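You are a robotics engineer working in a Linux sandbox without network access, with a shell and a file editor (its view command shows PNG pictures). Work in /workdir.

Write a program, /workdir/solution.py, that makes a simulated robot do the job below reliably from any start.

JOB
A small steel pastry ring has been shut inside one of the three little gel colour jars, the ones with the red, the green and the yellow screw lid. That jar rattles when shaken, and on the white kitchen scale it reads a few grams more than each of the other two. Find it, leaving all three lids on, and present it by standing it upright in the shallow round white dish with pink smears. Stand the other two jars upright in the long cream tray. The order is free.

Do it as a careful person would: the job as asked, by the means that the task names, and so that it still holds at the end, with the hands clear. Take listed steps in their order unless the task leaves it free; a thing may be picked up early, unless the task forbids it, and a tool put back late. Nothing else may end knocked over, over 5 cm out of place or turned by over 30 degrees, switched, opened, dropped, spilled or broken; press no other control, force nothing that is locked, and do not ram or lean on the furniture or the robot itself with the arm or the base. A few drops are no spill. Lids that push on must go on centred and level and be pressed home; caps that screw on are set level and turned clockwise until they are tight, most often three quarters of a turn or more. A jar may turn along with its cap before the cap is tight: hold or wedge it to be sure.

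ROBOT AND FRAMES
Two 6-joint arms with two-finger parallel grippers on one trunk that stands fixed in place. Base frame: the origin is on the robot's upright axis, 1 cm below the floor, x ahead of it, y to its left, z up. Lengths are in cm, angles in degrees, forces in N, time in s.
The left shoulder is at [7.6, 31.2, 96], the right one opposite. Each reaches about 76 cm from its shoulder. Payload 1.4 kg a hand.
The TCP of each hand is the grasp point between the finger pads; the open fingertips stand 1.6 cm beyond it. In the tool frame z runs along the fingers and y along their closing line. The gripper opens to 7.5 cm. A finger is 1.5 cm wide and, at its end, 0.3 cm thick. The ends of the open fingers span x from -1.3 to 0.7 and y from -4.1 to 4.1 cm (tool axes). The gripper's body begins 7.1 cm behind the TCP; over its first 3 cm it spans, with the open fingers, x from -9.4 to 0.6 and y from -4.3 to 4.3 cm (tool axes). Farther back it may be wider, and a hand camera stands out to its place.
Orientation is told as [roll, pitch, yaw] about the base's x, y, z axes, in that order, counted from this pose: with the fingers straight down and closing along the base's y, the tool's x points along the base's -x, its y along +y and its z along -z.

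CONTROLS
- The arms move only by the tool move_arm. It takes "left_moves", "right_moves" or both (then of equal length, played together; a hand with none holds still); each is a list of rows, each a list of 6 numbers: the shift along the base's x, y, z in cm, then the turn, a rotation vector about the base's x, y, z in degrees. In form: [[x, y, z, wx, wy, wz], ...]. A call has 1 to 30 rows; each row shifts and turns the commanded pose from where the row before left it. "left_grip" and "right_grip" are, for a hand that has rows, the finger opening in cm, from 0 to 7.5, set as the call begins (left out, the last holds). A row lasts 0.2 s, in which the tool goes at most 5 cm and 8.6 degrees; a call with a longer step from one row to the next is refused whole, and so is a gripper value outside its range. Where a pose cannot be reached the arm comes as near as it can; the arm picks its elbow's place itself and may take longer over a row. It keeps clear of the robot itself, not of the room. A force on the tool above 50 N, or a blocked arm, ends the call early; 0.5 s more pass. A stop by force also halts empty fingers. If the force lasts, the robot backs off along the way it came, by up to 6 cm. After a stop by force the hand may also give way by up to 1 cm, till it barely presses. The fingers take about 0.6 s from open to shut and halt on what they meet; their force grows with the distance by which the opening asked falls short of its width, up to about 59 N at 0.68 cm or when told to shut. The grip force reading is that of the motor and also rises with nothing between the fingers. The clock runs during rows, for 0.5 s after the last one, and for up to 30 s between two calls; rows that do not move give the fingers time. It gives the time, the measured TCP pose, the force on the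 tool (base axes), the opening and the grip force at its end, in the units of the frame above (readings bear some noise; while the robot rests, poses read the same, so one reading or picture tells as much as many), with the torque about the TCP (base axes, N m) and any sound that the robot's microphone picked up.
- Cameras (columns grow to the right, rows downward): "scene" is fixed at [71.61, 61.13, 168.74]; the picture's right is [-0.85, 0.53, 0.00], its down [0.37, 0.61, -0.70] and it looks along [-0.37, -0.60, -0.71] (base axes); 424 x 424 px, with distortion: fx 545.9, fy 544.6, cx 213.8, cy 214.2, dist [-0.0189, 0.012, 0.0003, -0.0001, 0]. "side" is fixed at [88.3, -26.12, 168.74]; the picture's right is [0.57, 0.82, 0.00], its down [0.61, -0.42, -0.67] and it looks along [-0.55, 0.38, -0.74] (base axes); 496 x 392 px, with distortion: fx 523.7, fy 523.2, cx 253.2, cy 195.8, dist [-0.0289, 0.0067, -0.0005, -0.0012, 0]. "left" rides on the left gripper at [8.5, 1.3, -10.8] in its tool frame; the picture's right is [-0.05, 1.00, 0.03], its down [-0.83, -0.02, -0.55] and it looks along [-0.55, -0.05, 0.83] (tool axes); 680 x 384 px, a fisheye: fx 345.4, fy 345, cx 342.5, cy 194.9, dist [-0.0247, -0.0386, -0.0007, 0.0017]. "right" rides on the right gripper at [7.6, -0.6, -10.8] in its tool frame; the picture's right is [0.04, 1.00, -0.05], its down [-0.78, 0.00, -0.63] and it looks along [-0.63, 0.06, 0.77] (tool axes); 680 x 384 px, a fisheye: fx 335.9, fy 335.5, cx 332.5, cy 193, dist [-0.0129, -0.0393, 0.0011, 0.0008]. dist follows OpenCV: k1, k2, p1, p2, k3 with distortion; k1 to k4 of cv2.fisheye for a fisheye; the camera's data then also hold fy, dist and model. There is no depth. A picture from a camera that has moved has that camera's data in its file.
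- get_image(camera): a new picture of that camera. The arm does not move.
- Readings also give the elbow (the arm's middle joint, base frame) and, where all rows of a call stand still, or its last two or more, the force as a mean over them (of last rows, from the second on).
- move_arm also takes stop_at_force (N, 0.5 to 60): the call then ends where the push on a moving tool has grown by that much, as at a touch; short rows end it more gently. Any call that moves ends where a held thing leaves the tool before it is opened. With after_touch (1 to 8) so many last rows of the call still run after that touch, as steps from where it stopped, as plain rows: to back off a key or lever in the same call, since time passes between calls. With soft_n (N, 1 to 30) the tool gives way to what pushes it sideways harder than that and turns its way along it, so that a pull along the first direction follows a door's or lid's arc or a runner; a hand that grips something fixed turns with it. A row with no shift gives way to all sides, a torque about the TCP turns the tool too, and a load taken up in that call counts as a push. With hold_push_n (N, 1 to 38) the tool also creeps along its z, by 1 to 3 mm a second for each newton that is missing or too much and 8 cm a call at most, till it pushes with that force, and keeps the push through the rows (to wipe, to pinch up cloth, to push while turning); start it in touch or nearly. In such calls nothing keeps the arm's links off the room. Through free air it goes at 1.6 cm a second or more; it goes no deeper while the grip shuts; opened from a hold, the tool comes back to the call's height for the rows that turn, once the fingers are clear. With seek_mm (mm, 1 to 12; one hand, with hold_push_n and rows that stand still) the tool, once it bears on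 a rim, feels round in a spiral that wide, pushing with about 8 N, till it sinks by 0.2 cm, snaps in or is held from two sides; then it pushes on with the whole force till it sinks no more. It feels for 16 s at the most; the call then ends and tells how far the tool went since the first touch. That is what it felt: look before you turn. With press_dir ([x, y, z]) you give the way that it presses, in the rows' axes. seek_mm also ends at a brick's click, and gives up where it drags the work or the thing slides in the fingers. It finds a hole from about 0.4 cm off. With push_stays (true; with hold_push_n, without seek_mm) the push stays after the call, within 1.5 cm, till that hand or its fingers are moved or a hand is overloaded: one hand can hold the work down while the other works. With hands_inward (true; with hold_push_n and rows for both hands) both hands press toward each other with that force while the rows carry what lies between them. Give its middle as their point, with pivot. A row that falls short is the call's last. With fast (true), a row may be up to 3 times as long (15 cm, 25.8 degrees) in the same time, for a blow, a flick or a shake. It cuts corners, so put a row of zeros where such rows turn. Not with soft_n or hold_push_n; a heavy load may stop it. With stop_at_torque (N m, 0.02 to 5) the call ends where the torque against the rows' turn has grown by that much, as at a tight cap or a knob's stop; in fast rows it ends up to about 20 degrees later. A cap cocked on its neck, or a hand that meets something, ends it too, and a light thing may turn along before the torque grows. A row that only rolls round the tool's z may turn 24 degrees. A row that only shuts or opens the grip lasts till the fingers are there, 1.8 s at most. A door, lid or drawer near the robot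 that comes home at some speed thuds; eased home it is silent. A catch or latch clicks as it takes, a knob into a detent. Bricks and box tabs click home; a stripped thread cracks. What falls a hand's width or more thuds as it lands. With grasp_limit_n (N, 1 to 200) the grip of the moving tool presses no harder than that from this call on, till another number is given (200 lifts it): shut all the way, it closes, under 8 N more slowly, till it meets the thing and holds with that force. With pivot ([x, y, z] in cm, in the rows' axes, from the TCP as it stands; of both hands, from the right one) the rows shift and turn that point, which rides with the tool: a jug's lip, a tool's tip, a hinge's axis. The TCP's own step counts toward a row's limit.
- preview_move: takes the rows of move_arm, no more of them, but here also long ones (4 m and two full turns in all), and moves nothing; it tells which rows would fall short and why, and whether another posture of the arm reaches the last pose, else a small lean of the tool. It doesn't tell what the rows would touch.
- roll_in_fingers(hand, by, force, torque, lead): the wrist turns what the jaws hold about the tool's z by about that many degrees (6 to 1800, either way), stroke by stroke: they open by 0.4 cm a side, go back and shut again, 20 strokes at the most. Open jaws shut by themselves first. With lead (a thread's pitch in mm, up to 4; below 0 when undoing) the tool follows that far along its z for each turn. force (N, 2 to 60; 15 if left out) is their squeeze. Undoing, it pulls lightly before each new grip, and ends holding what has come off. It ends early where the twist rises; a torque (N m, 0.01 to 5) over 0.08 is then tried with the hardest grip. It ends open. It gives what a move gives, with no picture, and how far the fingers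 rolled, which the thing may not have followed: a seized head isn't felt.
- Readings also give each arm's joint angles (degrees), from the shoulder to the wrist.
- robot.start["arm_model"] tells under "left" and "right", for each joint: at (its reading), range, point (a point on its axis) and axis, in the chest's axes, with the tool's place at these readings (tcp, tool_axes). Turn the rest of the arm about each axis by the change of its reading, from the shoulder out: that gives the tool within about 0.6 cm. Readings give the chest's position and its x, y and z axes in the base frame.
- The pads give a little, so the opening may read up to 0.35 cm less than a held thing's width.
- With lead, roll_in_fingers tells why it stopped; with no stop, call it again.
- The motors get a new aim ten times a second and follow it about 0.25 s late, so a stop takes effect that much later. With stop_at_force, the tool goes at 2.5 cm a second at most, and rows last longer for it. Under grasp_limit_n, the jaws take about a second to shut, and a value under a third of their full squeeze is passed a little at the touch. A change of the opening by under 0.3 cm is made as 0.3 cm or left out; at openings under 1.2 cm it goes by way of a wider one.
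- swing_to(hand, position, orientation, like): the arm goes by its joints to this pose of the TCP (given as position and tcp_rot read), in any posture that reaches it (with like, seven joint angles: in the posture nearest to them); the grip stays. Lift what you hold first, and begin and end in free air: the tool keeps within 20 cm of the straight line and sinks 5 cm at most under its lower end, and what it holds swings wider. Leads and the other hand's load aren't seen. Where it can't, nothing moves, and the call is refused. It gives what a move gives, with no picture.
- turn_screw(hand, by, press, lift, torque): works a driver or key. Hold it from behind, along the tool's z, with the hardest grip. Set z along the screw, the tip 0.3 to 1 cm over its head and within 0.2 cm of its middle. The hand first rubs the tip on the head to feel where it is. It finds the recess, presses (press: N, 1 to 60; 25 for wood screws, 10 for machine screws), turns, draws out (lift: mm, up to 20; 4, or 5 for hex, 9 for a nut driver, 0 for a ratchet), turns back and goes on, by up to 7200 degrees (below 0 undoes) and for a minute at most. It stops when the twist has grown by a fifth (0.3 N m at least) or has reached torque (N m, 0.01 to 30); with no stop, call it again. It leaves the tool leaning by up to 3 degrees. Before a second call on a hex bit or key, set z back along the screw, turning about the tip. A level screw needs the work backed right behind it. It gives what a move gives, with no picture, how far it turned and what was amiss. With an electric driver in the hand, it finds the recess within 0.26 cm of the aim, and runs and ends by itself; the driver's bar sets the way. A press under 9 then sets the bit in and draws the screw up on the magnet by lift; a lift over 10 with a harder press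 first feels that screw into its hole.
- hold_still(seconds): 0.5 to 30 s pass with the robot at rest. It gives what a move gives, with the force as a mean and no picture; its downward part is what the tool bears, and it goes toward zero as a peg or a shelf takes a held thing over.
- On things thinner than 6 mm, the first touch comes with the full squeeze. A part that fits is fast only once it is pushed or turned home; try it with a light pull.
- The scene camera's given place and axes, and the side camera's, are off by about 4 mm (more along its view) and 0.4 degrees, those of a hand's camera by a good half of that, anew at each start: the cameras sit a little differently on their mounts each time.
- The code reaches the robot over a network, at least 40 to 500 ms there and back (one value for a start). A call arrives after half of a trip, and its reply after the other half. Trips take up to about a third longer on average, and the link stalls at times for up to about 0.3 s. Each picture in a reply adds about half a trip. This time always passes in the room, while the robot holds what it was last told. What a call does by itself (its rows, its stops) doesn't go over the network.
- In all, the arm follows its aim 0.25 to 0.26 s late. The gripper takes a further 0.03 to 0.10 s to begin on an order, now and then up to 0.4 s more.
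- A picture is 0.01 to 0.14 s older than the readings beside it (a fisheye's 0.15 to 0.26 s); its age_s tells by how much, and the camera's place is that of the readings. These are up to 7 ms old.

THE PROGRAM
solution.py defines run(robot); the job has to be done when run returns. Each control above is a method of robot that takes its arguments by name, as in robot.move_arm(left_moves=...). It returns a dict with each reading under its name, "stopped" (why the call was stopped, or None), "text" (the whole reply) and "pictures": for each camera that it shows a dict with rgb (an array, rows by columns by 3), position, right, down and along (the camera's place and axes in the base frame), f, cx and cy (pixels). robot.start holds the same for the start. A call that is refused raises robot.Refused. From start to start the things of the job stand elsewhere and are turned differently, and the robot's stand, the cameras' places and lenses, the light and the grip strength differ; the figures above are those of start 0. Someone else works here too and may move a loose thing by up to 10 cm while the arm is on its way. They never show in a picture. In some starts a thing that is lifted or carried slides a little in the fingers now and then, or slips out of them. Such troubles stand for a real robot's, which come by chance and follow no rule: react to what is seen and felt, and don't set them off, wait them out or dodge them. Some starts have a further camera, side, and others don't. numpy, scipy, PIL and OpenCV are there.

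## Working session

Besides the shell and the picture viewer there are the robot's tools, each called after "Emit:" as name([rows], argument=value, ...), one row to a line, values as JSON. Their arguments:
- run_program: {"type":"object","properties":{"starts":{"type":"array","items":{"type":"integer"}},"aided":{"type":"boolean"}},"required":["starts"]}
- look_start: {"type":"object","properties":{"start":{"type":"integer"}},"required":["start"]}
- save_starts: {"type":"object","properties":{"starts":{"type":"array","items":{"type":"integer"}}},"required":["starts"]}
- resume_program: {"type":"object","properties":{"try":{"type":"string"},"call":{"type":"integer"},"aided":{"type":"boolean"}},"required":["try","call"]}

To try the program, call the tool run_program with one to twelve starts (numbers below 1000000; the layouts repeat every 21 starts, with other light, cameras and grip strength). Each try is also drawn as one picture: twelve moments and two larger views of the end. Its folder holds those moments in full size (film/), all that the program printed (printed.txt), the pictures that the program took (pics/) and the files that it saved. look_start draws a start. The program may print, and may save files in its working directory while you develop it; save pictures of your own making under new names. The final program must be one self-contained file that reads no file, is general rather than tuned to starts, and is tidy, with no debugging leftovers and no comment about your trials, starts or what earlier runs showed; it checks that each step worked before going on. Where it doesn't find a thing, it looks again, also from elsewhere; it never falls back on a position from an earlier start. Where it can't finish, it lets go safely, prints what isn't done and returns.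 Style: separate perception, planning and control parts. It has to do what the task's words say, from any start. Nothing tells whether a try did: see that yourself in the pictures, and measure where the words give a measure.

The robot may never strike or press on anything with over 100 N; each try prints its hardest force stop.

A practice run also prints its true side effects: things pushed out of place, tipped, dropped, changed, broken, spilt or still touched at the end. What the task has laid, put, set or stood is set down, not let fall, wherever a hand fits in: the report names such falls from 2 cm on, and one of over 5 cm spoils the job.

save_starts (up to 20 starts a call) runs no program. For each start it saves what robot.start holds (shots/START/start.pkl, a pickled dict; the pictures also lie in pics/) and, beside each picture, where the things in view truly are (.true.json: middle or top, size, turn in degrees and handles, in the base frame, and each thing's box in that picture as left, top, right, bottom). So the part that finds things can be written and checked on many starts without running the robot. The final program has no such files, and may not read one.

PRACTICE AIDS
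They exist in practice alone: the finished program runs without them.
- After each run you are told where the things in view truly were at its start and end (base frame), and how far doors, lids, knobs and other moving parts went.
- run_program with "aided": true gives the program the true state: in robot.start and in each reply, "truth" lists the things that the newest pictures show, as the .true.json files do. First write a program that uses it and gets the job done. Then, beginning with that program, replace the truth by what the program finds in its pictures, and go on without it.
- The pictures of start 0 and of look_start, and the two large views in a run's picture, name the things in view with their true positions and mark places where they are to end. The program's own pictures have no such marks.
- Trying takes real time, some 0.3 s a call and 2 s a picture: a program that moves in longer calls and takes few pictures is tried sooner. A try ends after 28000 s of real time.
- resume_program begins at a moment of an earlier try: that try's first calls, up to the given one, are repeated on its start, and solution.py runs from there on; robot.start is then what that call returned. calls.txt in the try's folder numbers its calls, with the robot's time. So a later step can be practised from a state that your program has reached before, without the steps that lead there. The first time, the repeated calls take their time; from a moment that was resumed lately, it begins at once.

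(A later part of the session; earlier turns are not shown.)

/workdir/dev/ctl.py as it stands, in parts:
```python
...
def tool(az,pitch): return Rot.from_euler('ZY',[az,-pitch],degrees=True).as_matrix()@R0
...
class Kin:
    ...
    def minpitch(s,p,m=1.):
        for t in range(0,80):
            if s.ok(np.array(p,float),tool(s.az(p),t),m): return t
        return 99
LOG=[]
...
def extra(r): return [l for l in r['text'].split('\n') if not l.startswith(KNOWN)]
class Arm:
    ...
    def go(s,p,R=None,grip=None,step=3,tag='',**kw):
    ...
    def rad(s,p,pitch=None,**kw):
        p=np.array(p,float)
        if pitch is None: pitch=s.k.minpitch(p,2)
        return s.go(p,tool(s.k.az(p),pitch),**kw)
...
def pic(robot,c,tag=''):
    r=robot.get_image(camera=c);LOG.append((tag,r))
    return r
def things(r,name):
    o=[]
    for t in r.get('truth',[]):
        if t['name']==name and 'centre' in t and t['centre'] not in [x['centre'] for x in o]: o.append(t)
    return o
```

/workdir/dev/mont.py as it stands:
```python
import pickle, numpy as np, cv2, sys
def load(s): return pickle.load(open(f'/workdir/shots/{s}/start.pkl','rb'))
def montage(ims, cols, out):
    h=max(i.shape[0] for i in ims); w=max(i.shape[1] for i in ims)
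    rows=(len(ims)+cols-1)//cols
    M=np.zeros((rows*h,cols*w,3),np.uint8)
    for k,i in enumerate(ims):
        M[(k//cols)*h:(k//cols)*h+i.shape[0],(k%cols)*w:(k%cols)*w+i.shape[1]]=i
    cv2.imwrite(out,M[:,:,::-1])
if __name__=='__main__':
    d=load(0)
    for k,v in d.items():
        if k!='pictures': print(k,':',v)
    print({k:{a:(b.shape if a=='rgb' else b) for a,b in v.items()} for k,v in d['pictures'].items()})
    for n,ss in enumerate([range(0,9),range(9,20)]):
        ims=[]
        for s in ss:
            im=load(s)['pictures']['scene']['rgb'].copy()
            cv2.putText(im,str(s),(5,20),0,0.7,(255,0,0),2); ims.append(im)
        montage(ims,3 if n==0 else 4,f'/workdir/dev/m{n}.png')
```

```bash
cd /workdir/dev; python3 - <<'E'
from ctl import *
for s in (0,1):
    L=pickle.load(open(f'../runs/004_start{s}/log.pkl','rb'))
    keys=set();heads=set()
    prev=None
    for tag,r in L:
        keys|=set(r);heads|={l.split(':')[0] for l in r['text'].split('\n')}
        d=[t['centre'] for t in things(r,'mixing dish')]
        if d!=prev: print(r.get('t'),tag,d,r.get('left_position'),r.get('right_position'))
        prev=d
    print(keys,heads)
    print({t['name'] for tag,r in L for t in r['truth']})
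E
```

```text
1.6 move [[42.9, -0.6, 91.7]] [27.91, 42.1, 104.0] [30.41, -29.93, 88.38]
{'left_elbow', 'left_tcp_rot', 'right_position', 'right_mean force', 'right_opening', 'left_force', "left joints allow a turn about the tool's z of", 'left_opening', 'text', 'right_tcp_rot', 'right_elbow', 'left_ft_torque', 'taken', 'stopped', 'chest axes', 'left_gripper_force', 'pictures', 'right_ft_torque', 'left_mean force', 'right_force', 'right_gripper_force', 'left_joint angles', "right joints allow a turn about the tool's z of", 't', 'right_joint angles', 'truth', 'left_position', 'chest position'} {'left_elbow', 'left_tcp_rot', 'right_position', 'right_mean force', 'right_opening', 'left_force', "left joints allow a turn about the tool's z of", 'left_opening', 'right_tcp_rot', 'right_elbow', 'left_ft_torque', 'taken', 'chest axes', 'left_gripper_force', 'left_mean force', 'right_ft_torque', 'right_force', 'right_gripper_force', 'left_joint angles', "right joints allow a turn about the tool's z of", 't', 'right_joint angles', 'left_position', 'chest position'}
{'top supply cabinet drawer', 'cake board', 'trout cake', 'modelling tool', 'kitchen scale', 'wide brush', 'mixing dish', 'second supply cabinet drawer', 'teaspoon', 'pot tray', 'jar lid', 'kitchen scale tare button', 'fine brush', 'gel color jar'}
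1.6 move [[41.9, -3.0, 91.0]] [27.84, 42.1, 104.1] [23.68, -46.33, 103.43]
42.5 move [[39.2, -9.5, 91.0]] [27.85, 42.15, 104.1] [27.73, -41.91, 103.64]
{'left_elbow', 'left_tcp_rot', 'right_position', 'right_mean force', 'right_opening', 'left_force', "left joints allow a turn about the tool's z of", 'left_opening', 'text', 'right_tcp_rot', 'right_elbow', 'left_ft_torque', 'taken', 'stopped', 'chest axes', 'left_gripper_force', 'pictures', 'right_ft_torque', 'left_mean force', 'right_force', 'right_gripper_force', 'left_joint angles', "right joints allow a turn about the tool's z of", 't', 'right_joint angles', 'truth', 'left_position', 'chest position'} {'left_elbow', 'left_tcp_rot', 'right_position', 'right_mean force', 'right_opening', 'left_force', "left joints allow a turn about the tool's z of", 'left_opening', 'right_tcp_rot', 'right_elbow', 'left_ft_torque', 'taken', 'chest axes', 'left_gripper_force', 'left_mean force', 'right_ft_torque', 'right_force', 'right_gripper_force', 'left_joint angles', "right joints allow a turn about the tool's z of", 't', 'right_joint angles', 'left_position', 'chest position'}
{'top supply cabinet drawer', 'cake board', 'modelling tool', 'kitchen scale', 'wide brush', 'mixing dish', 'second supply cabinet drawer', 'teaspoon', 'pot tray', 'jar lid', 'kitchen scale tare button', 'fine brush', 'gel color jar'}
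```

View /workdir/runs/004_start1/film.png

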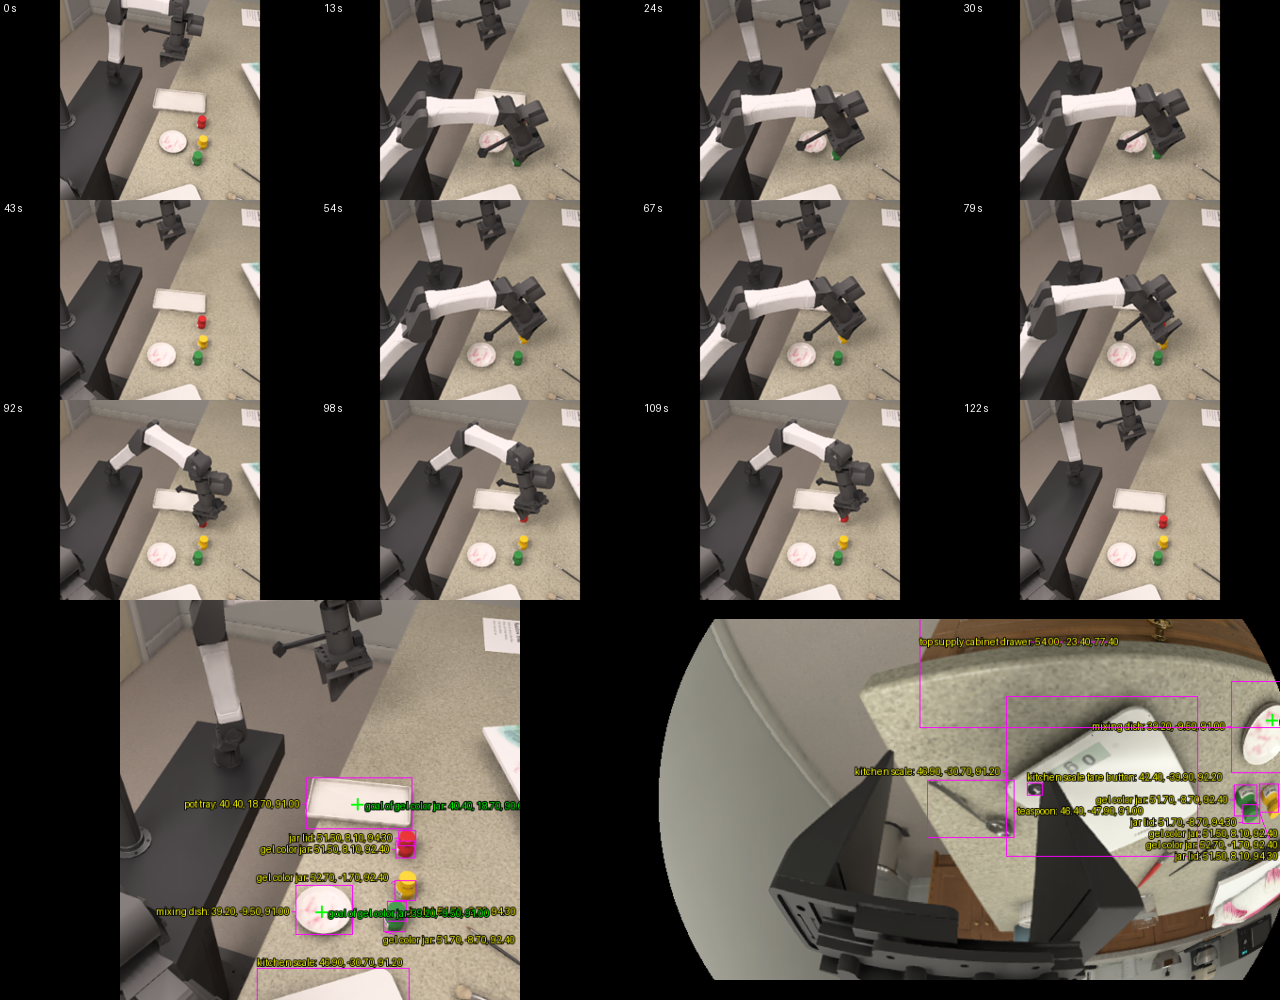

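```bash
cd /workdir/dev; cat > e3.py <<'E'
def run(robot):
  try:
    jars=[t['centre'] for t in things(robot.start,'gel color jar')]
    L=Arm(robot,'left');Rr=Arm(robot,'right')
    for a in (L,Rr):
        a.quiet=True
        if a.p[2]<100: a.go([a.p[0],a.p[1],100])
        a.rad([28,np.sign(a.p[1])*42,104],15)
    for j in sorted(jars,key=lambda j:j[1]):
        j=np.array(j);a=L if j[1]>0 else Rr
        g=j+[0,0,1.8]
        th=max(25,a.k.minpitch(g+[0,0,6],2.5))
        u=np.r_[j[:2]-a.k.base,0];u/=np.linalg.norm(u);n=np.cross(UP,u)
        a.rad(g+[0,0,8]-8*u,th+3)
        a.rad(g+[0,0,3]-2*u,th)
        a.go(g,step=1);a.go(a.p+g-a.mp)
        r=a.go(a.p,grip=0,grasp_limit_n=40)
        r=a.go(a.p+[0,0,3.5],step=1);p0=a.p.copy()
        a.go(np.r_[a.k.base,0]+42*u+[0,0,g[2]+8])
        print('JAR',j,th,r[a.h+'_opening'],[(t['centre'],t['tilt']) for t in things(r,'gel color jar')])
        Z=np.zeros(3);tz=a.R[:,2]
        for name,v,pat in(('n5',np.r_[5*n,Z],[.5,0,-1,0,1,0,-1,0,1,0,-.5]),('n10',np.r_[10*n,Z],[.5,0,-1,0,1,0,-1,0,1,0,-.5]),('n10q',np.r_[10*n,Z],[.5,-1,1,-1,1,-1,1,-.5]),('n14',np.r_[14*n,Z],[.5,0,-1,0,1,0,-1,0,1,0,-.5]),('n14q',np.r_[14*n,Z],[.5,-1,1,-1,1,-1,1,-.5]),
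              ('r10',np.r_[-10*u,Z],[1,0,-1,0]*3),('r10q',np.r_[-10*u,Z],[1,-1]*3),('r14',np.r_[-14*u,Z],[1,0,-1,0]*3),
              ('z8',np.r_[8*UP,Z],[1,0,-1,0]*3),('roll25',np.r_[Z,25*u],[.5,0,-1,0,1,0,-1,0,1,0,-.5]),('tz',np.r_[Z,25*tz],[1,1,1,0,-1,-1,-1,-1,-1,-1,0,1,1,1])):
            rows=[v*k for k in pat]
            t0=a.last['t'];r=a.rows(rows,fast=True)
            print('shake',name,round(r['t']-t0-.2*len(rows),1),r[a.h+'_opening'],{k:v for k,v in r.items() if k not in robot.start and 'allow' not in k},extra(r),r['stopped'])
            if r['stopped'] or 'out of reach' in r['text']:
                p,R=a.p,a.R;a.p=a.mp;a.R=a.mR;a.go(p,R)
        print([(t['centre'],t['tilt']) for t in things(r,'gel color jar')])
        a.go(p0)
        a.go(a.p+[0,0,-3.5],step=0.7)
        a.go(a.p,grip=7.5)
        a.go(a.p+[0,0,6]-4*u)
        a.rad([28,np.sign(a.k.base[1])*42,104],15)
  finally:
    pickle.dump(LOG,open('log.pkl','wb'))
E
cat ctl.py e3.py > ../solution.py
```

```text
(no output)
```

Emit:
run_program(starts=[0], aided=true)

```text
start 0: the program ran to its end; ended at 165 s after 73 calls; force stops 0; side effects: none; picture: runs/005_start0/film.png
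truly, at the start (base frame, cm): gel color jar middle [53.8, 20.4, 93.1], turned -72.0 degrees; pot tray top [38.5, 18.3, 91.3], turned 111.0 degrees; gel color jar middle [56.6, -3.1, 93.1], turned -100.0 degrees; gel color jar middle [56.2, 8.4, 93.1], turned -71.0 degrees; mixing dish middle [42.9, -0.6, 91.7], turned -155.0 degrees; kitchen scale tare button middle [42.7, -21.0, 92.9], slid to -0.0 (shut 0.0, open 0.2); kitchen scale middle [52.7, -19.4, 91.9], turned -114.0 degrees; teaspoon middle [53.8, -36.7, 91.7], turned -41.0 degrees; pot tray middle [38.5, 18.3, 91.7], turned 111.0 degrees; top supply cabinet drawer middle [61.1, -13.9, 78.1], slid to 0.0 (shut 0.0, open 47.5); jar lid middle [56.6, -3.1, 95.0], turned -100.0 degrees; jar lid middle [53.8, 20.4, 95.0], turned -72.0 degrees; second supply cabinet drawer middle [61.1, -13.9, 63.9], slid to 0.0 (shut 0.0, open 47.5)
truly, at the end (base frame, cm): gel color jar middle [53.7, 19.5, 93.1], turned -72.0 degrees; pot tray top [38.5, 18.3, 91.3], turned 111.0 degrees; gel color jar middle [56.4, -2.4, 93.1], turned -100.0 degrees; gel color jar middle [56.5, 8.1, 93.1], turned -71.0 degrees; mixing dish middle [42.9, -0.6, 91.7], turned -155.0 degrees; pot tray middle [38.5, 18.3, 91.7], turned 111.0 degrees; kitchen scale tare button middle [42.7, -21.0, 92.9], slid to -0.0 (shut 0.0, open 0.2); teaspoon middle [53.8, -36.7, 91.7], turned -41.0 degrees; jar lid middle [53.7, 19.5, 95.0], turned -72.0 degrees; kitchen scale middle [52.7, -19.4, 91.9], turned -114.0 degrees; jar lid middle [56.5, 8.1, 95.0], turned -71.0 degrees
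truly, parts that move: kitchen scale tare button slides from 0 (shut) to 2 (open) mm: -0 at the start, -0 to -0 on the way, -0 at the end; top supply cabinet drawer slides from 0 (shut) to 475 (open) mm: 0 at the start, 0 to 0 on the way, 0 at the end; second supply cabinet drawer slides from 0 (shut) to 475 (open) mm: 0 at the start, 0 to 0 on the way, 0 at the end
JAR [56.6 -3.1 93.1] 41 2.91 [([53.8, 20.4, 93.1], 0), ([56.4, -2.7, 96.6], 0), ([56.2, 8.4, 93.1], 0)]
shake n5 0.7 2.91 {} [] None
shake n10 0.7 2.91 {} [] None
shake n10q 0.7 2.91 {} [] None
shake n14 0.7 2.91 {} [] None
shake n14q 0.7 2.91 {} [] None
shake r10 0.8 2.91 {} [] None
shake r10q 0.7 2.91 {} [] None
shake r14 0.7 2.91 {} [] None
shake z8 0.7 2.91 {} [] None
shake roll25 0.7 2.91 {} [] None
shake tz 0.7 2.91 {} [] None
[([53.8, 20.4, 93.1], 0), ([42.6, -9.9, 101.0], 1), ([56.2, 8.4, 93.1], 0)]
JAR [56.2  8.4 93.1] 36 2.88 [([53.8, 20.4, 93.1], 0), ([56.4, -2.4, 93.1], 0), ([56.1, 8.5, 96.4], 1)]
shake n5 0.7 2.88 {} [] None
shake n10 0.7 2.88 {} [] None
shake n10q 0.7 2.88 {} [] None
shake n14 0.8 2.88 {} [] None
shake n14q 0.6 2.88 {} [] None
shake r10 0.7 2.88 {} [] None
shake r10q 0.7 2.88 {} [] None
shake r14 0.8 2.88 {} [] None
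shake z8 0.7 2.88 {} [] None
shake roll25 0.9 2.88 {} [] None
shake tz 0.7 2.88 {} [] None
[([53.8, 20.4, 93.1], 0), ([56.4, -2.4, 93.1], 0), ([43.8, 13.6, 101.0], 1)]
JAR [53.8 20.4 93.1] 25 2.94 [([53.6, 20.4, 96.3], 0), ([56.4, -2.4, 93.1], 0), ([56.5, 8.1, 93.1], 0)]
shake n5 0.7 2.94 {} [] None
shake n10 0.7 2.94 {} [] None
shake n10q 0.7 2.94 {} [] None
shake n14 0.8 2.94 {} [] None
shake n14q 0.7 2.94 {} [] None
shake r10 0.7 2.94 {} [] None
shake r10q 0.7 2.94 {} [] None
shake r14 0.7 2.94 {} [] None
shake z8 -1.3 2.94 {'left hand out of reach, approached as far as the arm can': 'row 1 (row 1: joint 4 at its end (1 is at the shoulder); short by 0.9 cm and 0.0 degrees)'} ['left hand out of reach, approached as far as the arm can: row 1 (row 1: joint 4 at its end (1 is at the shoulder); short by 0.9 cm and 0.0 degrees)'] None
shake roll25 0.7 2.94 {} [] None
shake tz 0.9 2.94 {} [] None
[([47.0, 21.0, 100.7], 1), ([56.4, -2.4, 93.1], 0), ([56.5, 8.1, 93.1], 0)]
```

```bash
cd /workdir/dev; cat > e4.py <<'E'
def run(robot):
  try:
    jars=[t['centre'] for t in things(robot.start,'gel color jar')]
    sc=np.array(things(robot.start,'kitchen scale')[0]['centre'])
    L=Arm(robot,'left');Rr=Arm(robot,'right')
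    for a in (L,Rr):
        a.quiet=True
        if a.p[2]<100: a.go([a.p[0],a.p[1],100])
        a.rad([28,np.sign(a.p[1])*42,104],15)
    for j in sorted(jars,key=lambda j:j[1]):
        j=np.array(j);a=Rr
        g=j+[0,0,1.8]
        th=max(25,a.k.minpitch(g+[0,0,4],2))
        u=np.r_[j[:2]-a.k.base,0];u/=np.linalg.norm(u);n=np.cross(UP,u)
        a.rad(g+[0,0,8]-8*u,th+3)
        a.rad(g+[0,0,3]-2*u,th)
        a.go(g,step=1);a.go(a.p+g-a.mp)
        r=a.go(a.p,grip=0,grasp_limit_n=40)
        r=a.go(a.p+[0,0,3.5],step=1);p0=a.p.copy();R1=a.R
        p1=np.r_[a.k.base,0]+42*u+[0,0,g[2]+8]
        a.go(p1)
        a.rad([46,-30,104],th);pm=a.p.copy();Rm=a.R
        print('JAR',j,th,r[a.h+'_opening'],[(t['centre'],t['tilt']) for t in things(r,'gel color jar')])
        Z=np.zeros(3);X=np.array([1.,0,0]);Y=np.array([0,1.,0])
        for name,pitch,z,v,pat in(
            ('z14',50,104,np.r_[14.5*UP,Z],[1,0,-1,0]*3),('z14q',50,104,np.r_[14.5*UP,Z],[1,-1]*4),('z29',75,104,np.r_[14.5*UP,Z],[1,.6,-.6,-1]*3),
            ('roll75',th,110,np.r_[Z,25*X],[1,1,1,0,-1,-1,-1,-1,-1,-1,0,1,1,1]),
            ('pitch100',th,112,np.r_[2*X+2*UP,-25*Y],[1,1,1,1,0,-1,-1,-1,-1,0]*2),
            ('side x10',th+85,120,np.r_[10*X,Z],[1,0,-1,0]*3),
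            ('side y14',th+85,120,np.r_[14*Y,Z],[1,0,-1,0]*3),
            ('side z14',th+85,120,np.r_[14*UP,Z],[1,0,-1,0]*3),
            ('over',th+85,125,np.r_[4*UP,-25*Y],[1,1,0,-1,-1,0]*2),
            ):
            a.rad([46,-30,z],pitch)
            rows=[v*k for k in pat]
            t0=a.last['t'];r=a.rows(rows,fast=True)
            print('shake',name,round(r['t']-t0-.2*len(rows),1),r[a.h+'_opening'],[k for k,v in r.items() if k not in robot.start and 'allow' not in k],extra(r),r['stopped'])
            if r['stopped'] or 'out of reach' in r['text']:
                p,R=a.p,a.R;a.p=a.mp;a.R=a.mR;a.go(p,R)
        a.go(pm,Rm)
        a.rad(sc+[0,0,0.9+3.9+3],th);a.go(a.p+[0,0,-3],step=.7);a.go(a.p,grip=7.5);ps=a.p.copy()
        a.go(a.p+[-2,0,4]);a.go(a.p+[-8,0,6]);r=pic(robot,'right','scale');pic(robot,'scene','scale')
        print([(t['centre'],t['tilt']) for t in things(r,'gel color jar')])
        a.go(ps+[-2,0,4]);a.go(ps,step=1);a.go(a.p,grip=0);a.go(a.p+[0,0,5])
        a.go(p1,R1)
        a.go(p0)
        a.go(a.p+[0,0,-3.5],step=0.7)
        a.go(a.p,grip=7.5)
        a.go(a.p+[0,0,6]-4*u)
        a.rad([28,np.sign(a.k.base[1])*42,104],15)
  finally:
    pickle.dump(LOG,open('log.pkl','wb'))
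E
cat ctl.py e4.py > ../solution.py
```

```text
(no output)
```

Emit:
run_program(starts=[9], aided=true)

```text
start 9: the program ran to its end; ended at 253 s after 139 calls; force stops 0; side effects: none; picture: runs/006_start9/film.png
truly, at the start (base frame, cm): gel color jar middle [51.3, -19.8, 91.4], turned -96.0 degrees; pot tray top [40.4, 9.9, 89.6], turned 97.0 degrees; gel color jar middle [53.7, 0.1, 91.4], turned -107.0 degrees; gel color jar middle [54.7, -10.3, 91.4], turned -113.0 degrees; mixing dish middle [41.7, -13.1, 90.1], turned 101.0 degrees; kitchen scale tare button middle [34.5, -37.8, 91.3], slid to -0.0 (shut 0.0, open 0.2); pot tray middle [40.4, 9.9, 90.0], turned 97.0 degrees; teaspoon middle [42.4, -51.2, 90.1], turned 31.0 degrees; kitchen scale middle [43.6, -33.3, 90.2], turned -96.0 degrees; bag of sugar middle [50.6, 30.8, 57.8], turned -79.0 degrees; jar lid middle [53.7, 0.1, 93.3], turned -107.0 degrees; jar lid middle [51.3, -19.8, 93.3], turned -96.0 degrees; left island cupboard door middle [41.8, 42.2, 49.9], turned to 0.0 degrees (shut 0.0, open 108.0); right island cupboard door middle [39.3, 13.5, 49.9], turned to 0.0 degrees (shut 0.0, open 108.0); top supply cabinet drawer middle [55.4, -31.7, 76.5], slid to 0.0 (shut 0.0, open 47.5)
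truly, at the end (base frame, cm): gel color jar middle [50.6, -19.3, 91.4], turned -94.0 degrees; pot tray top [40.4, 9.9, 89.6], turned 97.0 degrees; gel color jar middle [54.1, 1.2, 91.4], turned -104.0 degrees; gel color jar middle [54.6, -9.5, 91.4], turned -112.0 degrees; mixing dish middle [41.7, -13.1, 90.1], turned 101.0 degrees; kitchen scale tare button middle [34.5, -37.8, 91.3], slid to -0.0 (shut 0.0, open 0.2); kitchen scale middle [43.6, -33.3, 90.2], turned -96.0 degrees; teaspoon middle [42.4, -51.2, 90.1], turned 31.0 degrees; jar lid middle [50.6, -19.3, 93.3], turned -94.0 degrees; pot tray middle [40.4, 9.9, 90.0], turned 97.0 degrees; top supply cabinet drawer middle [55.4, -31.7, 76.5], slid to 0.0 (shut 0.0, open 47.5); jar lid middle [54.6, -9.5, 93.3], turned -112.0 degrees
truly, parts that move: kitchen scale tare button slides from 0 (shut) to 2 (open) mm: -0 at the start, -0 to -0 on the way, -0 at the end; left island cupboard door turns from 0 (shut) to 108 (open) degrees: 0 at the start, 0 to 0 on the way, 0 at the end; right island cupboard door turns from 0 (shut) to 108 (open) degrees: 0 at the start, 0 to 0 on the way, 0 at the end; top supply cabinet drawer slides from 0 (shut) to 475 (open) mm: 0 at the start, 0 to 0 on the way, 0 at the end; second supply cabinet drawer slides from 0 (shut) to 475 (open) mm: 0 at the start, 0 to 0 on the way, 0 at the end
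4.7], 0), ([53.7, 0.1, 91.4], 0), ([54.7, -10.3, 91.4], 0)]
shake z14 0.9 2.92 [] [] None
shake z14q 1.1 2.92 [] [] None
shake z29 0.6 2.92 [] [] None
shake roll75 0.6 2.92 [] [] None
 right t 36.4 cmd [ 46. -30. 112.] err [-0.27 -0.08 -0.67] [-0.1  0.  -0.4] F [-7.0, 0.7, -7.1] open 2.92 35.0 None ['right hand out of reach, approached as far as the arm can: row 1 (row 1: joint 4 at its end (1 is at the shoulder); short by 0.7 cm and 0.0 degrees)']
shake pitch100 0.6 2.92 [] [] None
shake side x10 0.6 2.92 [] [] None
shake side y14 0.6 2.92 [] [] None
shake side z14 0.7 2.92 [] [] None
shake over -1.4 2.92 ['right hand out of reach, approached as far as the arm can'] ['right hand out of reach, approached as far as the arm can: row 2 (row 2: joint 4 at its end (1 is at the shoulder); short by 2.5 cm and 16.0 degrees)'] None
[([42.9, -33.1, 93.2], 0), ([53.7, 0.1, 91.4], 0), ([54.7, -10.3, 91.4], 0)]
JAR [ 54.7 -10.3  91.4] 26 2.89 [([50.6, -19.3, 91.4], 0), ([53.7, 0.1, 91.4], 0), ([54.3, -9.4, 94.9], 0)]
shake z14 0.9 2.89 [] [] None
shake z14q 1.1 2.89 [] [] None
shake z29 0.6 2.89 [] [] None
shake roll75 0.6 2.89 [] [] None
shake pitch100 0.7 2.89 [] [] None
shake side x10 0.6 2.89 [] [] None
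shake side y14 0.6 2.89 [] [] None
shake side z14 0.6 2.9 [] [] None
shake over -1.4 2.9 ['right hand out of reach, approached as far as the arm can'] ['right hand out of reach, approached as far as the arm can: row 2 (row 2: joint 4 at its end (1 is at the shoulder); short by 2.7 cm and 17.0 degrees)'] None
[([50.6, -19.3, 91.4], 0), ([53.7, 0.1, 91.4], 0), ([42.7, -33.2, 93.2], 0)]
JAR [53.7  0.1 91.4] 34 2.92 [([50.6, -19.3, 91.4], 0), ([53.1, 1.0, 94.8], 0), ([54.6, -9.5, 91.4], 0)]
shake z14 0.9 2.92 [] [] None
shake z14q 1.0 2.92 [] [] None
shake z29 0.8 2.92 [] [] None
shake roll75 0.7 2.92 [] [] None
shake pitch100 -2.5 2.92 ['right hand out of reach, approached as far as the arm can'] ['right hand out of reach, approached as far as the arm can: row 4 (row 4: joint 4 at its end (1 is at the shoulder); short by 0.6 cm and 6.0 degrees)'] None
shake side x10 0.6 2.92 [] [] None
shake side y14 0.6 2.92 [] [] None
shake side z14 0.6 2.92 [] [] None
shake over -1.4 2.92 ['right hand out of reach, approached as far as the arm can'] ['right hand out of reach, approached as far as the arm can: row 2 (row 2: joint 4 at its end (1 is at the shoulder); short by 3.7 cm and 25.0 degrees)'] None
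[([50.6, -19.3, 91.4], 0), ([43.1, -33.1, 93.2], 0), ([54.6, -9.5, 91.4], 0)]
```

```bash
cd /workdir/dev; python3 - <<'E'
from mont import *
L=pickle.load(open('../runs/006_start9/log.pkl','rb'))
ims=[r['pictures'][c]['rgb'][::-1,::-1] for tag,r in L for c in r['pictures']]
montage(ims,2,'m0.png')
E
```

```text
(no output)
```

View /workdir/dev/m0.png

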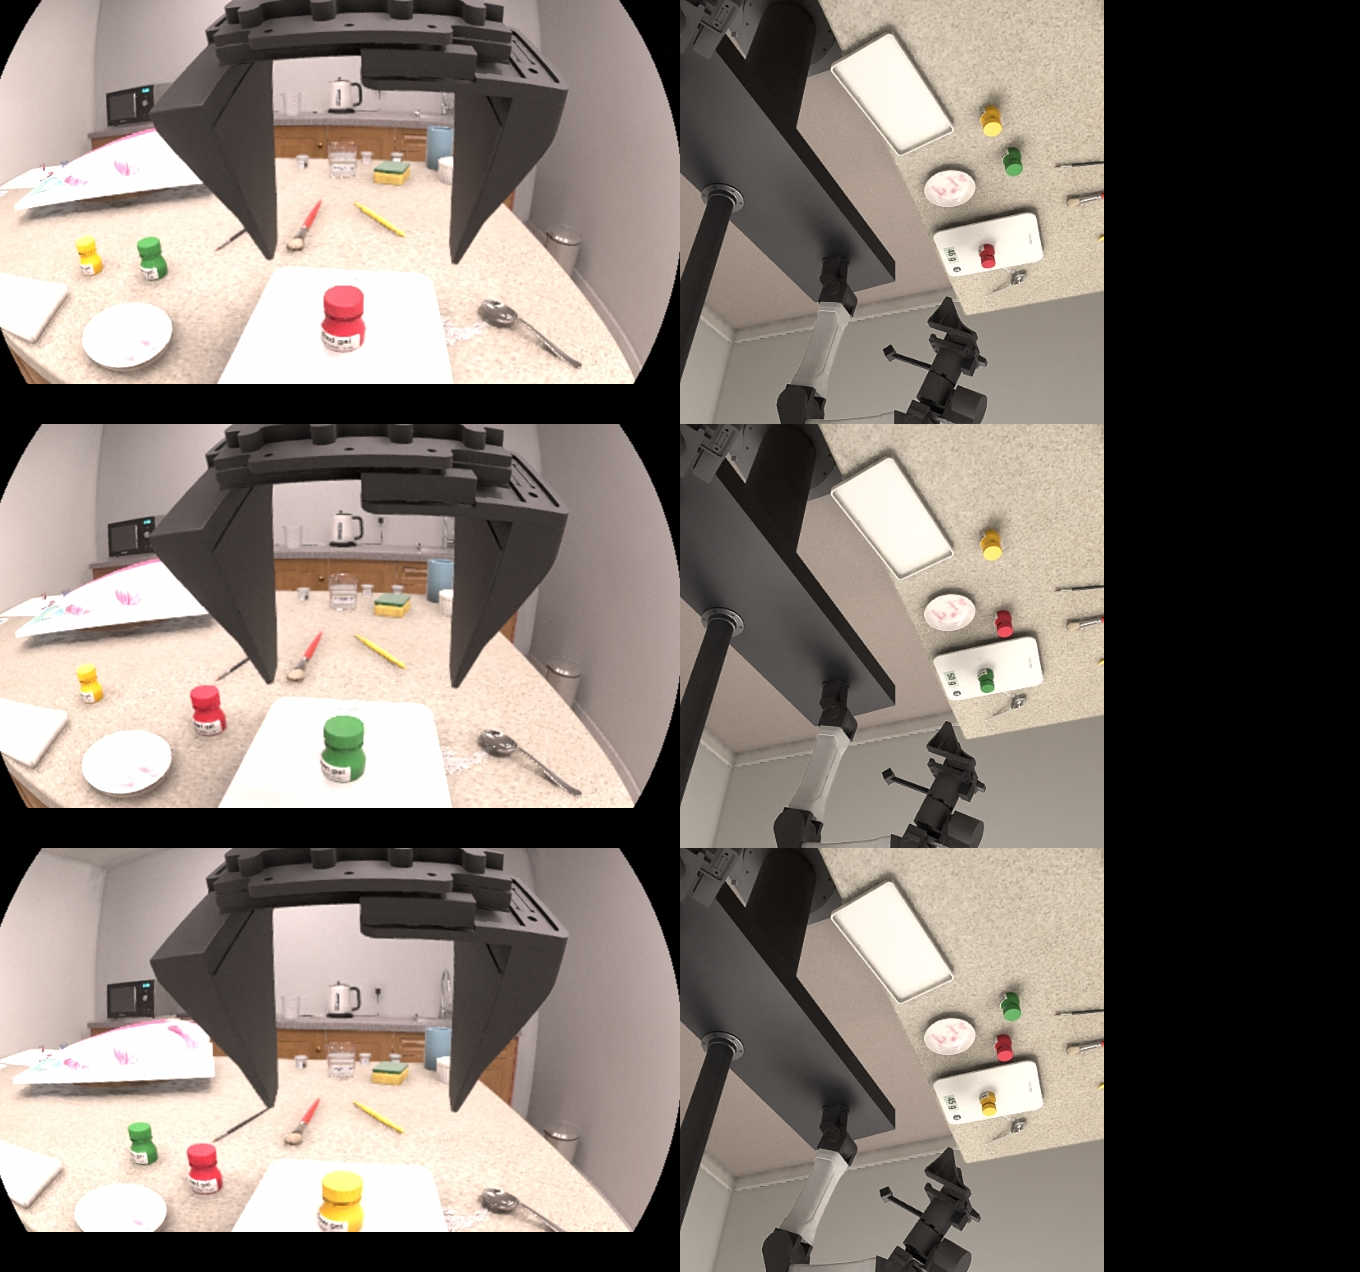

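```bash
cd /workdir/dev; cat > e5.py <<'E'
def run(robot):
  try:
    jars=[t['centre'] for t in things(robot.start,'gel color jar')]
    L=Arm(robot,'left');Rr=Arm(robot,'right')
    for a in (L,Rr):
        a.quiet=True
        if a.p[2]<100: a.go([a.p[0],a.p[1],100])
        a.rad([28,np.sign(a.p[1])*42,104],15)
    for j in sorted(jars,key=lambda j:j[1])[:2]:
        j=np.array(j);a=Rr
        g=j+[0,0,0.1]
        th=max(25,a.k.minpitch(g+[0,0,6],2.5))
        u=np.r_[j[:2]-a.k.base,0];u/=np.linalg.norm(u);n=np.cross(UP,u)
        a.rad(g+[0,0,10]-8*u,th+3)
        a.rad(g+[0,0,4]-2*u,th)
        a.go(g,step=1);a.go(a.p+g-a.mp);pic(robot,a.h,'at')
        r=a.go(a.p,grip=0,grasp_limit_n=30)
        r=a.go(a.p+[0,0,3.5],step=1);pic(robot,a.h,'held')
        print('JAR',j,th,r[a.h+'_opening'],[(t['centre'],t['tilt']) for t in things(r,'gel color jar')])
        Z=np.zeros(3)
        for name,v,fast,zero in(('z1.5',np.r_[1.5*UP,Z],False,0),('n2',np.r_[2*n,Z],False,0),('r2',np.r_[-2*u,Z],False,0),('z3',np.r_[3*UP,Z],False,0),('r4.5',np.r_[-4.5*u,Z],False,0),('r4.5z',np.r_[-4.5*u,Z],False,1),('z4.5z',np.r_[4.5*UP-2*u,Z],True,1),('r7fz',np.r_[-7*u,Z],True,1),('z8f',np.r_[8*UP-5*u,Z],True,0),('r14fz',np.r_[-14*u,Z],True,1)):
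            rows=([v,0*v,-v,0*v] if zero else [v,-v])*3
            t0=a.last['t'];r=a.rows(rows,fast=fast)
            print('shake',name,round(r['t']-t0,1),r[a.h+'_opening'],{k:v for k,v in r.items() if k not in robot.start and 'allow' not in k},extra(r))
        print([(t['centre'],t['tilt']) for t in things(r,'gel color jar')])
        a.go(a.p+[0,0,-3.5],step=0.7)
        a.go(a.p,grip=7.5)
        a.go(a.p+[0,0,8]-4*u)
        a.rad([28,np.sign(a.k.base[1])*42,104],15)
  finally:
    pickle.dump(LOG,open('log.pkl','wb'))
E
cat ctl.py e5.py > ../solution.py
```

```text
(no output)
```

Emit:
run_program(starts=[9], aided=true)

```text
start 9: the program ran to its end; ended at 88 s after 47 calls; force stops 0; side effects: none; picture: runs/007_start9/film.png
truly, at the start (base frame, cm): gel color jar middle [51.3, -19.8, 91.4], turned -96.0 degrees; pot tray top [40.4, 9.9, 89.6], turned 97.0 degrees; gel color jar middle [53.7, 0.1, 91.4], turned -107.0 degrees; gel color jar middle [54.7, -10.3, 91.4], turned -113.0 degrees; mixing dish middle [41.7, -13.1, 90.1], turned 101.0 degrees; kitchen scale tare button middle [34.5, -37.8, 91.3], slid to -0.0 (shut 0.0, open 0.2); pot tray middle [40.4, 9.9, 90.0], turned 97.0 degrees; teaspoon middle [42.4, -51.2, 90.1], turned 31.0 degrees; kitchen scale middle [43.6, -33.3, 90.2], turned -96.0 degrees; bag of sugar middle [50.6, 30.8, 57.8], turned -79.0 degrees; jar lid middle [53.7, 0.1, 93.3], turned -107.0 degrees; jar lid middle [51.3, -19.8, 93.3], turned -96.0 degrees; left island cupboard door middle [41.8, 42.2, 49.9], turned to 0.0 degrees (shut 0.0, open 108.0); right island cupboard door middle [39.3, 13.5, 49.9], turned to 0.0 degrees (shut 0.0, open 108.0); top supply cabinet drawer middle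 [55.4, -31.7, 76.5], slid to 0.0 (shut 0.0, open 47.5)
truly, at the end (base frame, cm): gel color jar middle [52.1, -19.5, 91.4], turned -94.0 degrees; pot tray top [40.4, 9.9, 89.6], turned 97.0 degrees; gel color jar middle [53.7, 0.1, 91.4], turned -107.0 degrees; gel color jar middle [54.0, -9.6, 91.4], turned -101.0 degrees; mixing dish middle [39.7, -13.5, 90.1], turned 94.0 degrees; kitchen scale tare button middle [34.5, -37.9, 91.3], slid to -0.0 (shut 0.0, open 0.2); kitchen scale middle [43.6, -33.3, 90.2], turned -96.0 degrees; teaspoon middle [42.4, -51.2, 90.1], turned 31.0 degrees; jar lid middle [52.1, -19.5, 93.3], turned -94.0 degrees; pot tray middle [40.4, 9.9, 90.0], turned 97.0 degrees; top supply cabinet drawer middle [55.4, -31.7, 76.5], slid to 0.0 (shut 0.0, open 47.5); jar lid middle [54.0, -9.6, 93.3], turned -101.0 degrees
truly, parts that move: kitchen scale tare button slides from 0 (shut) to 2 (open) mm: -0 at the start, -0 to -0 on the way, -0 at the end; left island cupboard door turns from 0 (shut) to 108 (open) degrees: 0 at the start, 0 to 0 on the way, 0 at the end; right island cupboard door turns from 0 (shut) to 108 (open) degrees: 0 at the start, 0 to 0 on the way, 0 at the end; top supply cabinet drawer slides from 0 (shut) to 475 (open) mm: 0 at the start, 0 to 0 on the way, 0 at the end; second supply cabinet drawer slides from 0 (shut) to 475 (open) mm: 0 at the start, 0 to 0 on the way, 0 at the end
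JAR [ 51.3 -19.8  91.4] 25 3.22 [([51.1, -19.4, 94.0], 1), ([53.7, 0.1, 91.4], 0), ([54.7, -10.3, 91.4], 0)]
shake z1.5 2.0 3.22 {} []
shake n2 1.8 3.22 {} []
shake r2 1.8 3.22 {} []
shake z3 1.8 3.22 {} []
shake r4.5 1.8 2.98 {} []
shake r4.5z 3.2 2.98 {} []
shake z4.5z 3.0 2.98 {} []
shake r7fz 3.1 2.98 {} []
shake z8f 1.9 2.89 {} []
shake r14fz 3.1 2.88 {} []
[([51.9, -19.5, 93.4], 2), ([53.7, 0.1, 91.4], 0), ([54.7, -10.3, 91.4], 0)]
JAR [ 54.7 -10.3  91.4] 27 3.14 [([52.1, -19.5, 91.4], 0), ([53.7, 0.1, 91.4], 0), ([54.2, -9.8, 94.6], 1)]
shake z1.5 2.0 3.14 {} []
shake n2 1.9 3.07 {} []
shake r2 1.8 3.07 {} []
shake z3 1.8 3.07 {} []
shake r4.5 1.8 3.07 {} []
shake r4.5z 3.0 3.02 {} []
shake z4.5z 3.1 3.01 {} []
shake r7fz 3.0 3.01 {} []
shake z8f 1.8 3.01 {} []
shake r14fz 3.7 2.92 {} []
[([52.1, -19.5, 91.4], 0), ([53.7, 0.1, 91.4], 0), ([54.0, -9.2, 94.9], 3)]
```

```bash
cd /workdir/dev; grep -il "rattl\|sound\|heard" ../runs/*/log.pkl ../runs/*/printed.txt ../runs/*/calls.txt; cat > e6.py <<'E'
def run(robot):
  try:
    jars=[t['centre'] for t in things(robot.start,'gel color jar')]
    L=Arm(robot,'left');Rr=Arm(robot,'right')
    for a in (L,Rr):
        a.quiet=True
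        if a.p[2]<100: a.go([a.p[0],a.p[1],100])
        a.rad([28,np.sign(a.p[1])*42,104],15)
    for j in sorted(jars,key=lambda j:j[1])[1:2]:
        j=np.array(j);a=Rr
        th=25
        u=np.r_[j[:2]-a.k.base,0];u/=np.linalg.norm(u);n=np.cross(UP,u)
        g=j+[0,0,-0.5]-0.3*u
        a.rad(g+[0,0,10]-8*u,th+3)
        a.rad(g+[0,0,4]-2*u,th)
        a.go(g,step=1);a.go(a.p+g-a.mp);a.go(a.p+g-a.mp);pic(robot,a.h,'at')
        r=a.go(a.p,grip=0,grasp_limit_n=45)
        r=a.go(a.p+[0,0,3.5]-u,step=1);pic(robot,a.h,'held');p0=a.p.copy();R1=a.R
        p1=np.r_[a.k.base,0]+42*u+[0,0,g[2]+8]
        a.go(p1)
        a.rad([46,-30,104],th);pm=a.p.copy();Rm=a.R
        print('JAR',j,th,r[a.h+'_opening'],[(t['centre'],t['tilt']) for t in things(r,'gel color jar')])
        Z=np.zeros(3);X=np.array([1.,0,0]);Y=np.array([0,1.,0])
        for name,pitch,pos,v,pat in(
            ('y14q',25,[46,-37,104],np.r_[14.8*Y,Z],[1,-1]*10),
            ('y14z',25,[46,-37,104],np.r_[14.8*Y,Z],[1,0,-1,0]*7),
            ('y29',30,[46,-45,104],np.r_[14.8*Y,Z],[1,1,-1,-1]*7),
            ('y5q',25,[46,-37,104],np.r_[4.9*Y,Z],[1,-1]*15),
            ('z14q',65,[62,-30,106],np.r_[14.8*UP,Z],[1,-1]*10),
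            ('z14z',65,[62,-30,106],np.r_[14.8*UP,Z],[1,0,-1,0]*7),
            ('zw',50,[58,-30,106],np.r_[14.8*UP,-22*Y],[1,-1]*10),
            ('zw2',50,[58,-30,106],np.r_[14.8*UP,-22*Y],[1,1,-1,-1]*7),
            ('side x',115,[44,-30,125],np.r_[14*X,Z],[1,-1]*8),
            ('side y',115,[55,-37,125],np.r_[14.8*Y,Z],[1,-1]*8),
            ('over',120,[52,-30,135],np.r_[7*UP-6*X,-25*Y],[1,1,0,-1,-1,0]*2),
            ('up y',165,[42,-37,148],np.r_[14.8*Y,Z],[1,-1]*6),
            ('back',100,[55,-30,125],np.r_[Y,Z],[1,-1]),
            ):
            a.go(pos,tool(0,pitch))
            rows=[v*k for k in pat]
            t0=a.last['t'];r=a.rows(rows,fast=True)
            print('shake',name,round(r['t']-t0-.2*len(rows),1),r[a.h+'_opening'],[k for k,v in r.items() if k not in robot.start and 'allow' not in k],extra(r),r['stopped'])
            if r['stopped'] or 'out of reach' in r['text']:
                p,R=a.p,a.R;a.p=a.mp;a.R=a.mR;a.go(p,R)
        a.go(pm,Rm);pic(robot,a.h,'held')
        a.go(p1,R1)
        a.go(p0)
        a.go(a.p+[0,0,-3.5],step=0.7)
        a.go(a.p,grip=7.5)
        a.go(a.p+[0,0,6]-4*u)
  finally:
    pickle.dump(LOG,open('log.pkl','wb'))
E
cat ctl.py e6.py > ../solution.py
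```

```text
(no output)
```

Emit:
run_program(starts=[9], aided=true)

```text
start 9: the program crashed; ended at 33 s after 20 calls; force stops 0; side effects: gel green is still touched; picture: runs/008_start9/film.png
truly, at the start (base frame, cm): gel color jar middle [51.3, -19.8, 91.4], turned -96.0 degrees; pot tray top [40.4, 9.9, 89.6], turned 97.0 degrees; gel color jar middle [53.7, 0.1, 91.4], turned -107.0 degrees; gel color jar middle [54.7, -10.3, 91.4], turned -113.0 degrees; mixing dish middle [41.7, -13.1, 90.1], turned 101.0 degrees; kitchen scale tare button middle [34.5, -37.8, 91.3], slid to -0.0 (shut 0.0, open 0.2); pot tray middle [40.4, 9.9, 90.0], turned 97.0 degrees; teaspoon middle [42.4, -51.2, 90.1], turned 31.0 degrees; kitchen scale middle [43.6, -33.3, 90.2], turned -96.0 degrees; bag of sugar middle [50.6, 30.8, 57.8], turned -79.0 degrees; jar lid middle [53.7, 0.1, 93.3], turned -107.0 degrees; jar lid middle [51.3, -19.8, 93.3], turned -96.0 degrees; left island cupboard door middle [41.8, 42.2, 49.9], turned to 0.0 degrees (shut 0.0, open 108.0); right island cupboard door middle [39.3, 13.5, 49.9], turned to 0.0 degrees (shut 0.0, open 108.0); top supply cabinet drawer middle [55.4, -31.7, 76.5], slid to 0.0 (shut 0.0, open 47.5)
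truly, at the end (base frame, cm): gel color jar middle [51.3, -19.8, 91.4], turned -96.0 degrees; pot tray top [40.4, 9.9, 89.6], turned 97.0 degrees; gel color jar middle [53.7, 0.1, 91.4], turned -107.0 degrees; gel color jar middle [45.4, -45.6, 105.0], turned -135.0 degrees; mixing dish middle [41.7, -13.1, 90.1], turned 101.0 degrees; jar lid middle [45.3, -45.6, 106.9], turned -135.0 degrees; teaspoon middle [42.4, -51.2, 90.1], turned 31.0 degrees; kitchen scale middle [43.6, -33.3, 90.2], turned -96.0 degrees; kitchen scale tare button middle [34.5, -37.8, 91.3], slid to -0.0 (shut 0.0, open 0.2); jar lid middle [51.3, -19.8, 93.3], turned -96.0 degrees; modelling tool middle [73.0, -39.2, 89.9], turned 114.0 degrees; wide brush middle [71.6, -28.5, 90.0], turned 82.0 degrees; top supply cabinet drawer middle [55.4, -31.7, 76.5], slid to 0.0 (shut 0.0, open 47.5); pot tray middle [40.4, 9.9, 90.0], turned 97.0 degrees; fine brush middle [69.8, -19.4, 89.6], turned 72.0 degrees
truly, parts that move: kitchen scale tare button slides from 0 (shut) to 2 (open) mm: -0 at the start, -0 to -0 on the way, -0 at the end; left island cupboard door turns from 0 (shut) to 108 (open) degrees: 0 at the start, 0 to 0 on the way, 0 at the end; right island cupboard door turns from 0 (shut) to 108 (open) degrees: 0 at the start, 0 to 0 on the way, 0 at the end; top supply cabinet drawer slides from 0 (shut) to 475 (open) mm: 0 at the start, 0 to 0 on the way, 0 at the end; second supply cabinet drawer slides from 0 (shut) to 475 (open) mm: 0 at the start, 0 to 0 on the way, 0 at the end
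JAR [ 54.7 -10.3  91.4] 25 3.43 [([51.3, -19.8, 91.4], 0), ([53.7, 0.1, 91.4], 0), ([53.5, -10.1, 93.5], 2)]
shake y14q 0.6 3.43 [] [] None
shake y14z 0.6 3.43 [] [] None
Traceback (most recent call last):
  File "solution.py", line 109, in run
    t0=a.last['t'];r=a.rows(rows,fast=True)
                     ~~~~~~^^^^^^^^^^^^^^^^
  File "solution.py", line 60, in rows
    s.last=s.r.move_arm(**kw); LOG.append(('move',s.last)); return s.last
           ~~~~~~~~~~~~^^^^^^
Refused: row 28 steps farther than a row can; nothing moved
```

```bash
cd /workdir/dev; sed -i 's/14\.8/14.2/g; s/rows=\[v\*k for k in pat\]/rows=[v*k for k in (pat+[0])[:30]]/' e6.py; python3 - <<'E'
s=open('e6.py').read()
s=s.replace("            t0=a.last['t'];r=a.rows(rows,fast=True)\n","            t0=a.last['t']\n            try: r=a.rows(rows,fast=True)\n            except robot.Refused as e:\n                print(name,e);continue\n")
open('e6.py','w').write(s)
E
cat ctl.py e6.py > ../solution.py
```

```text
(no output)
```

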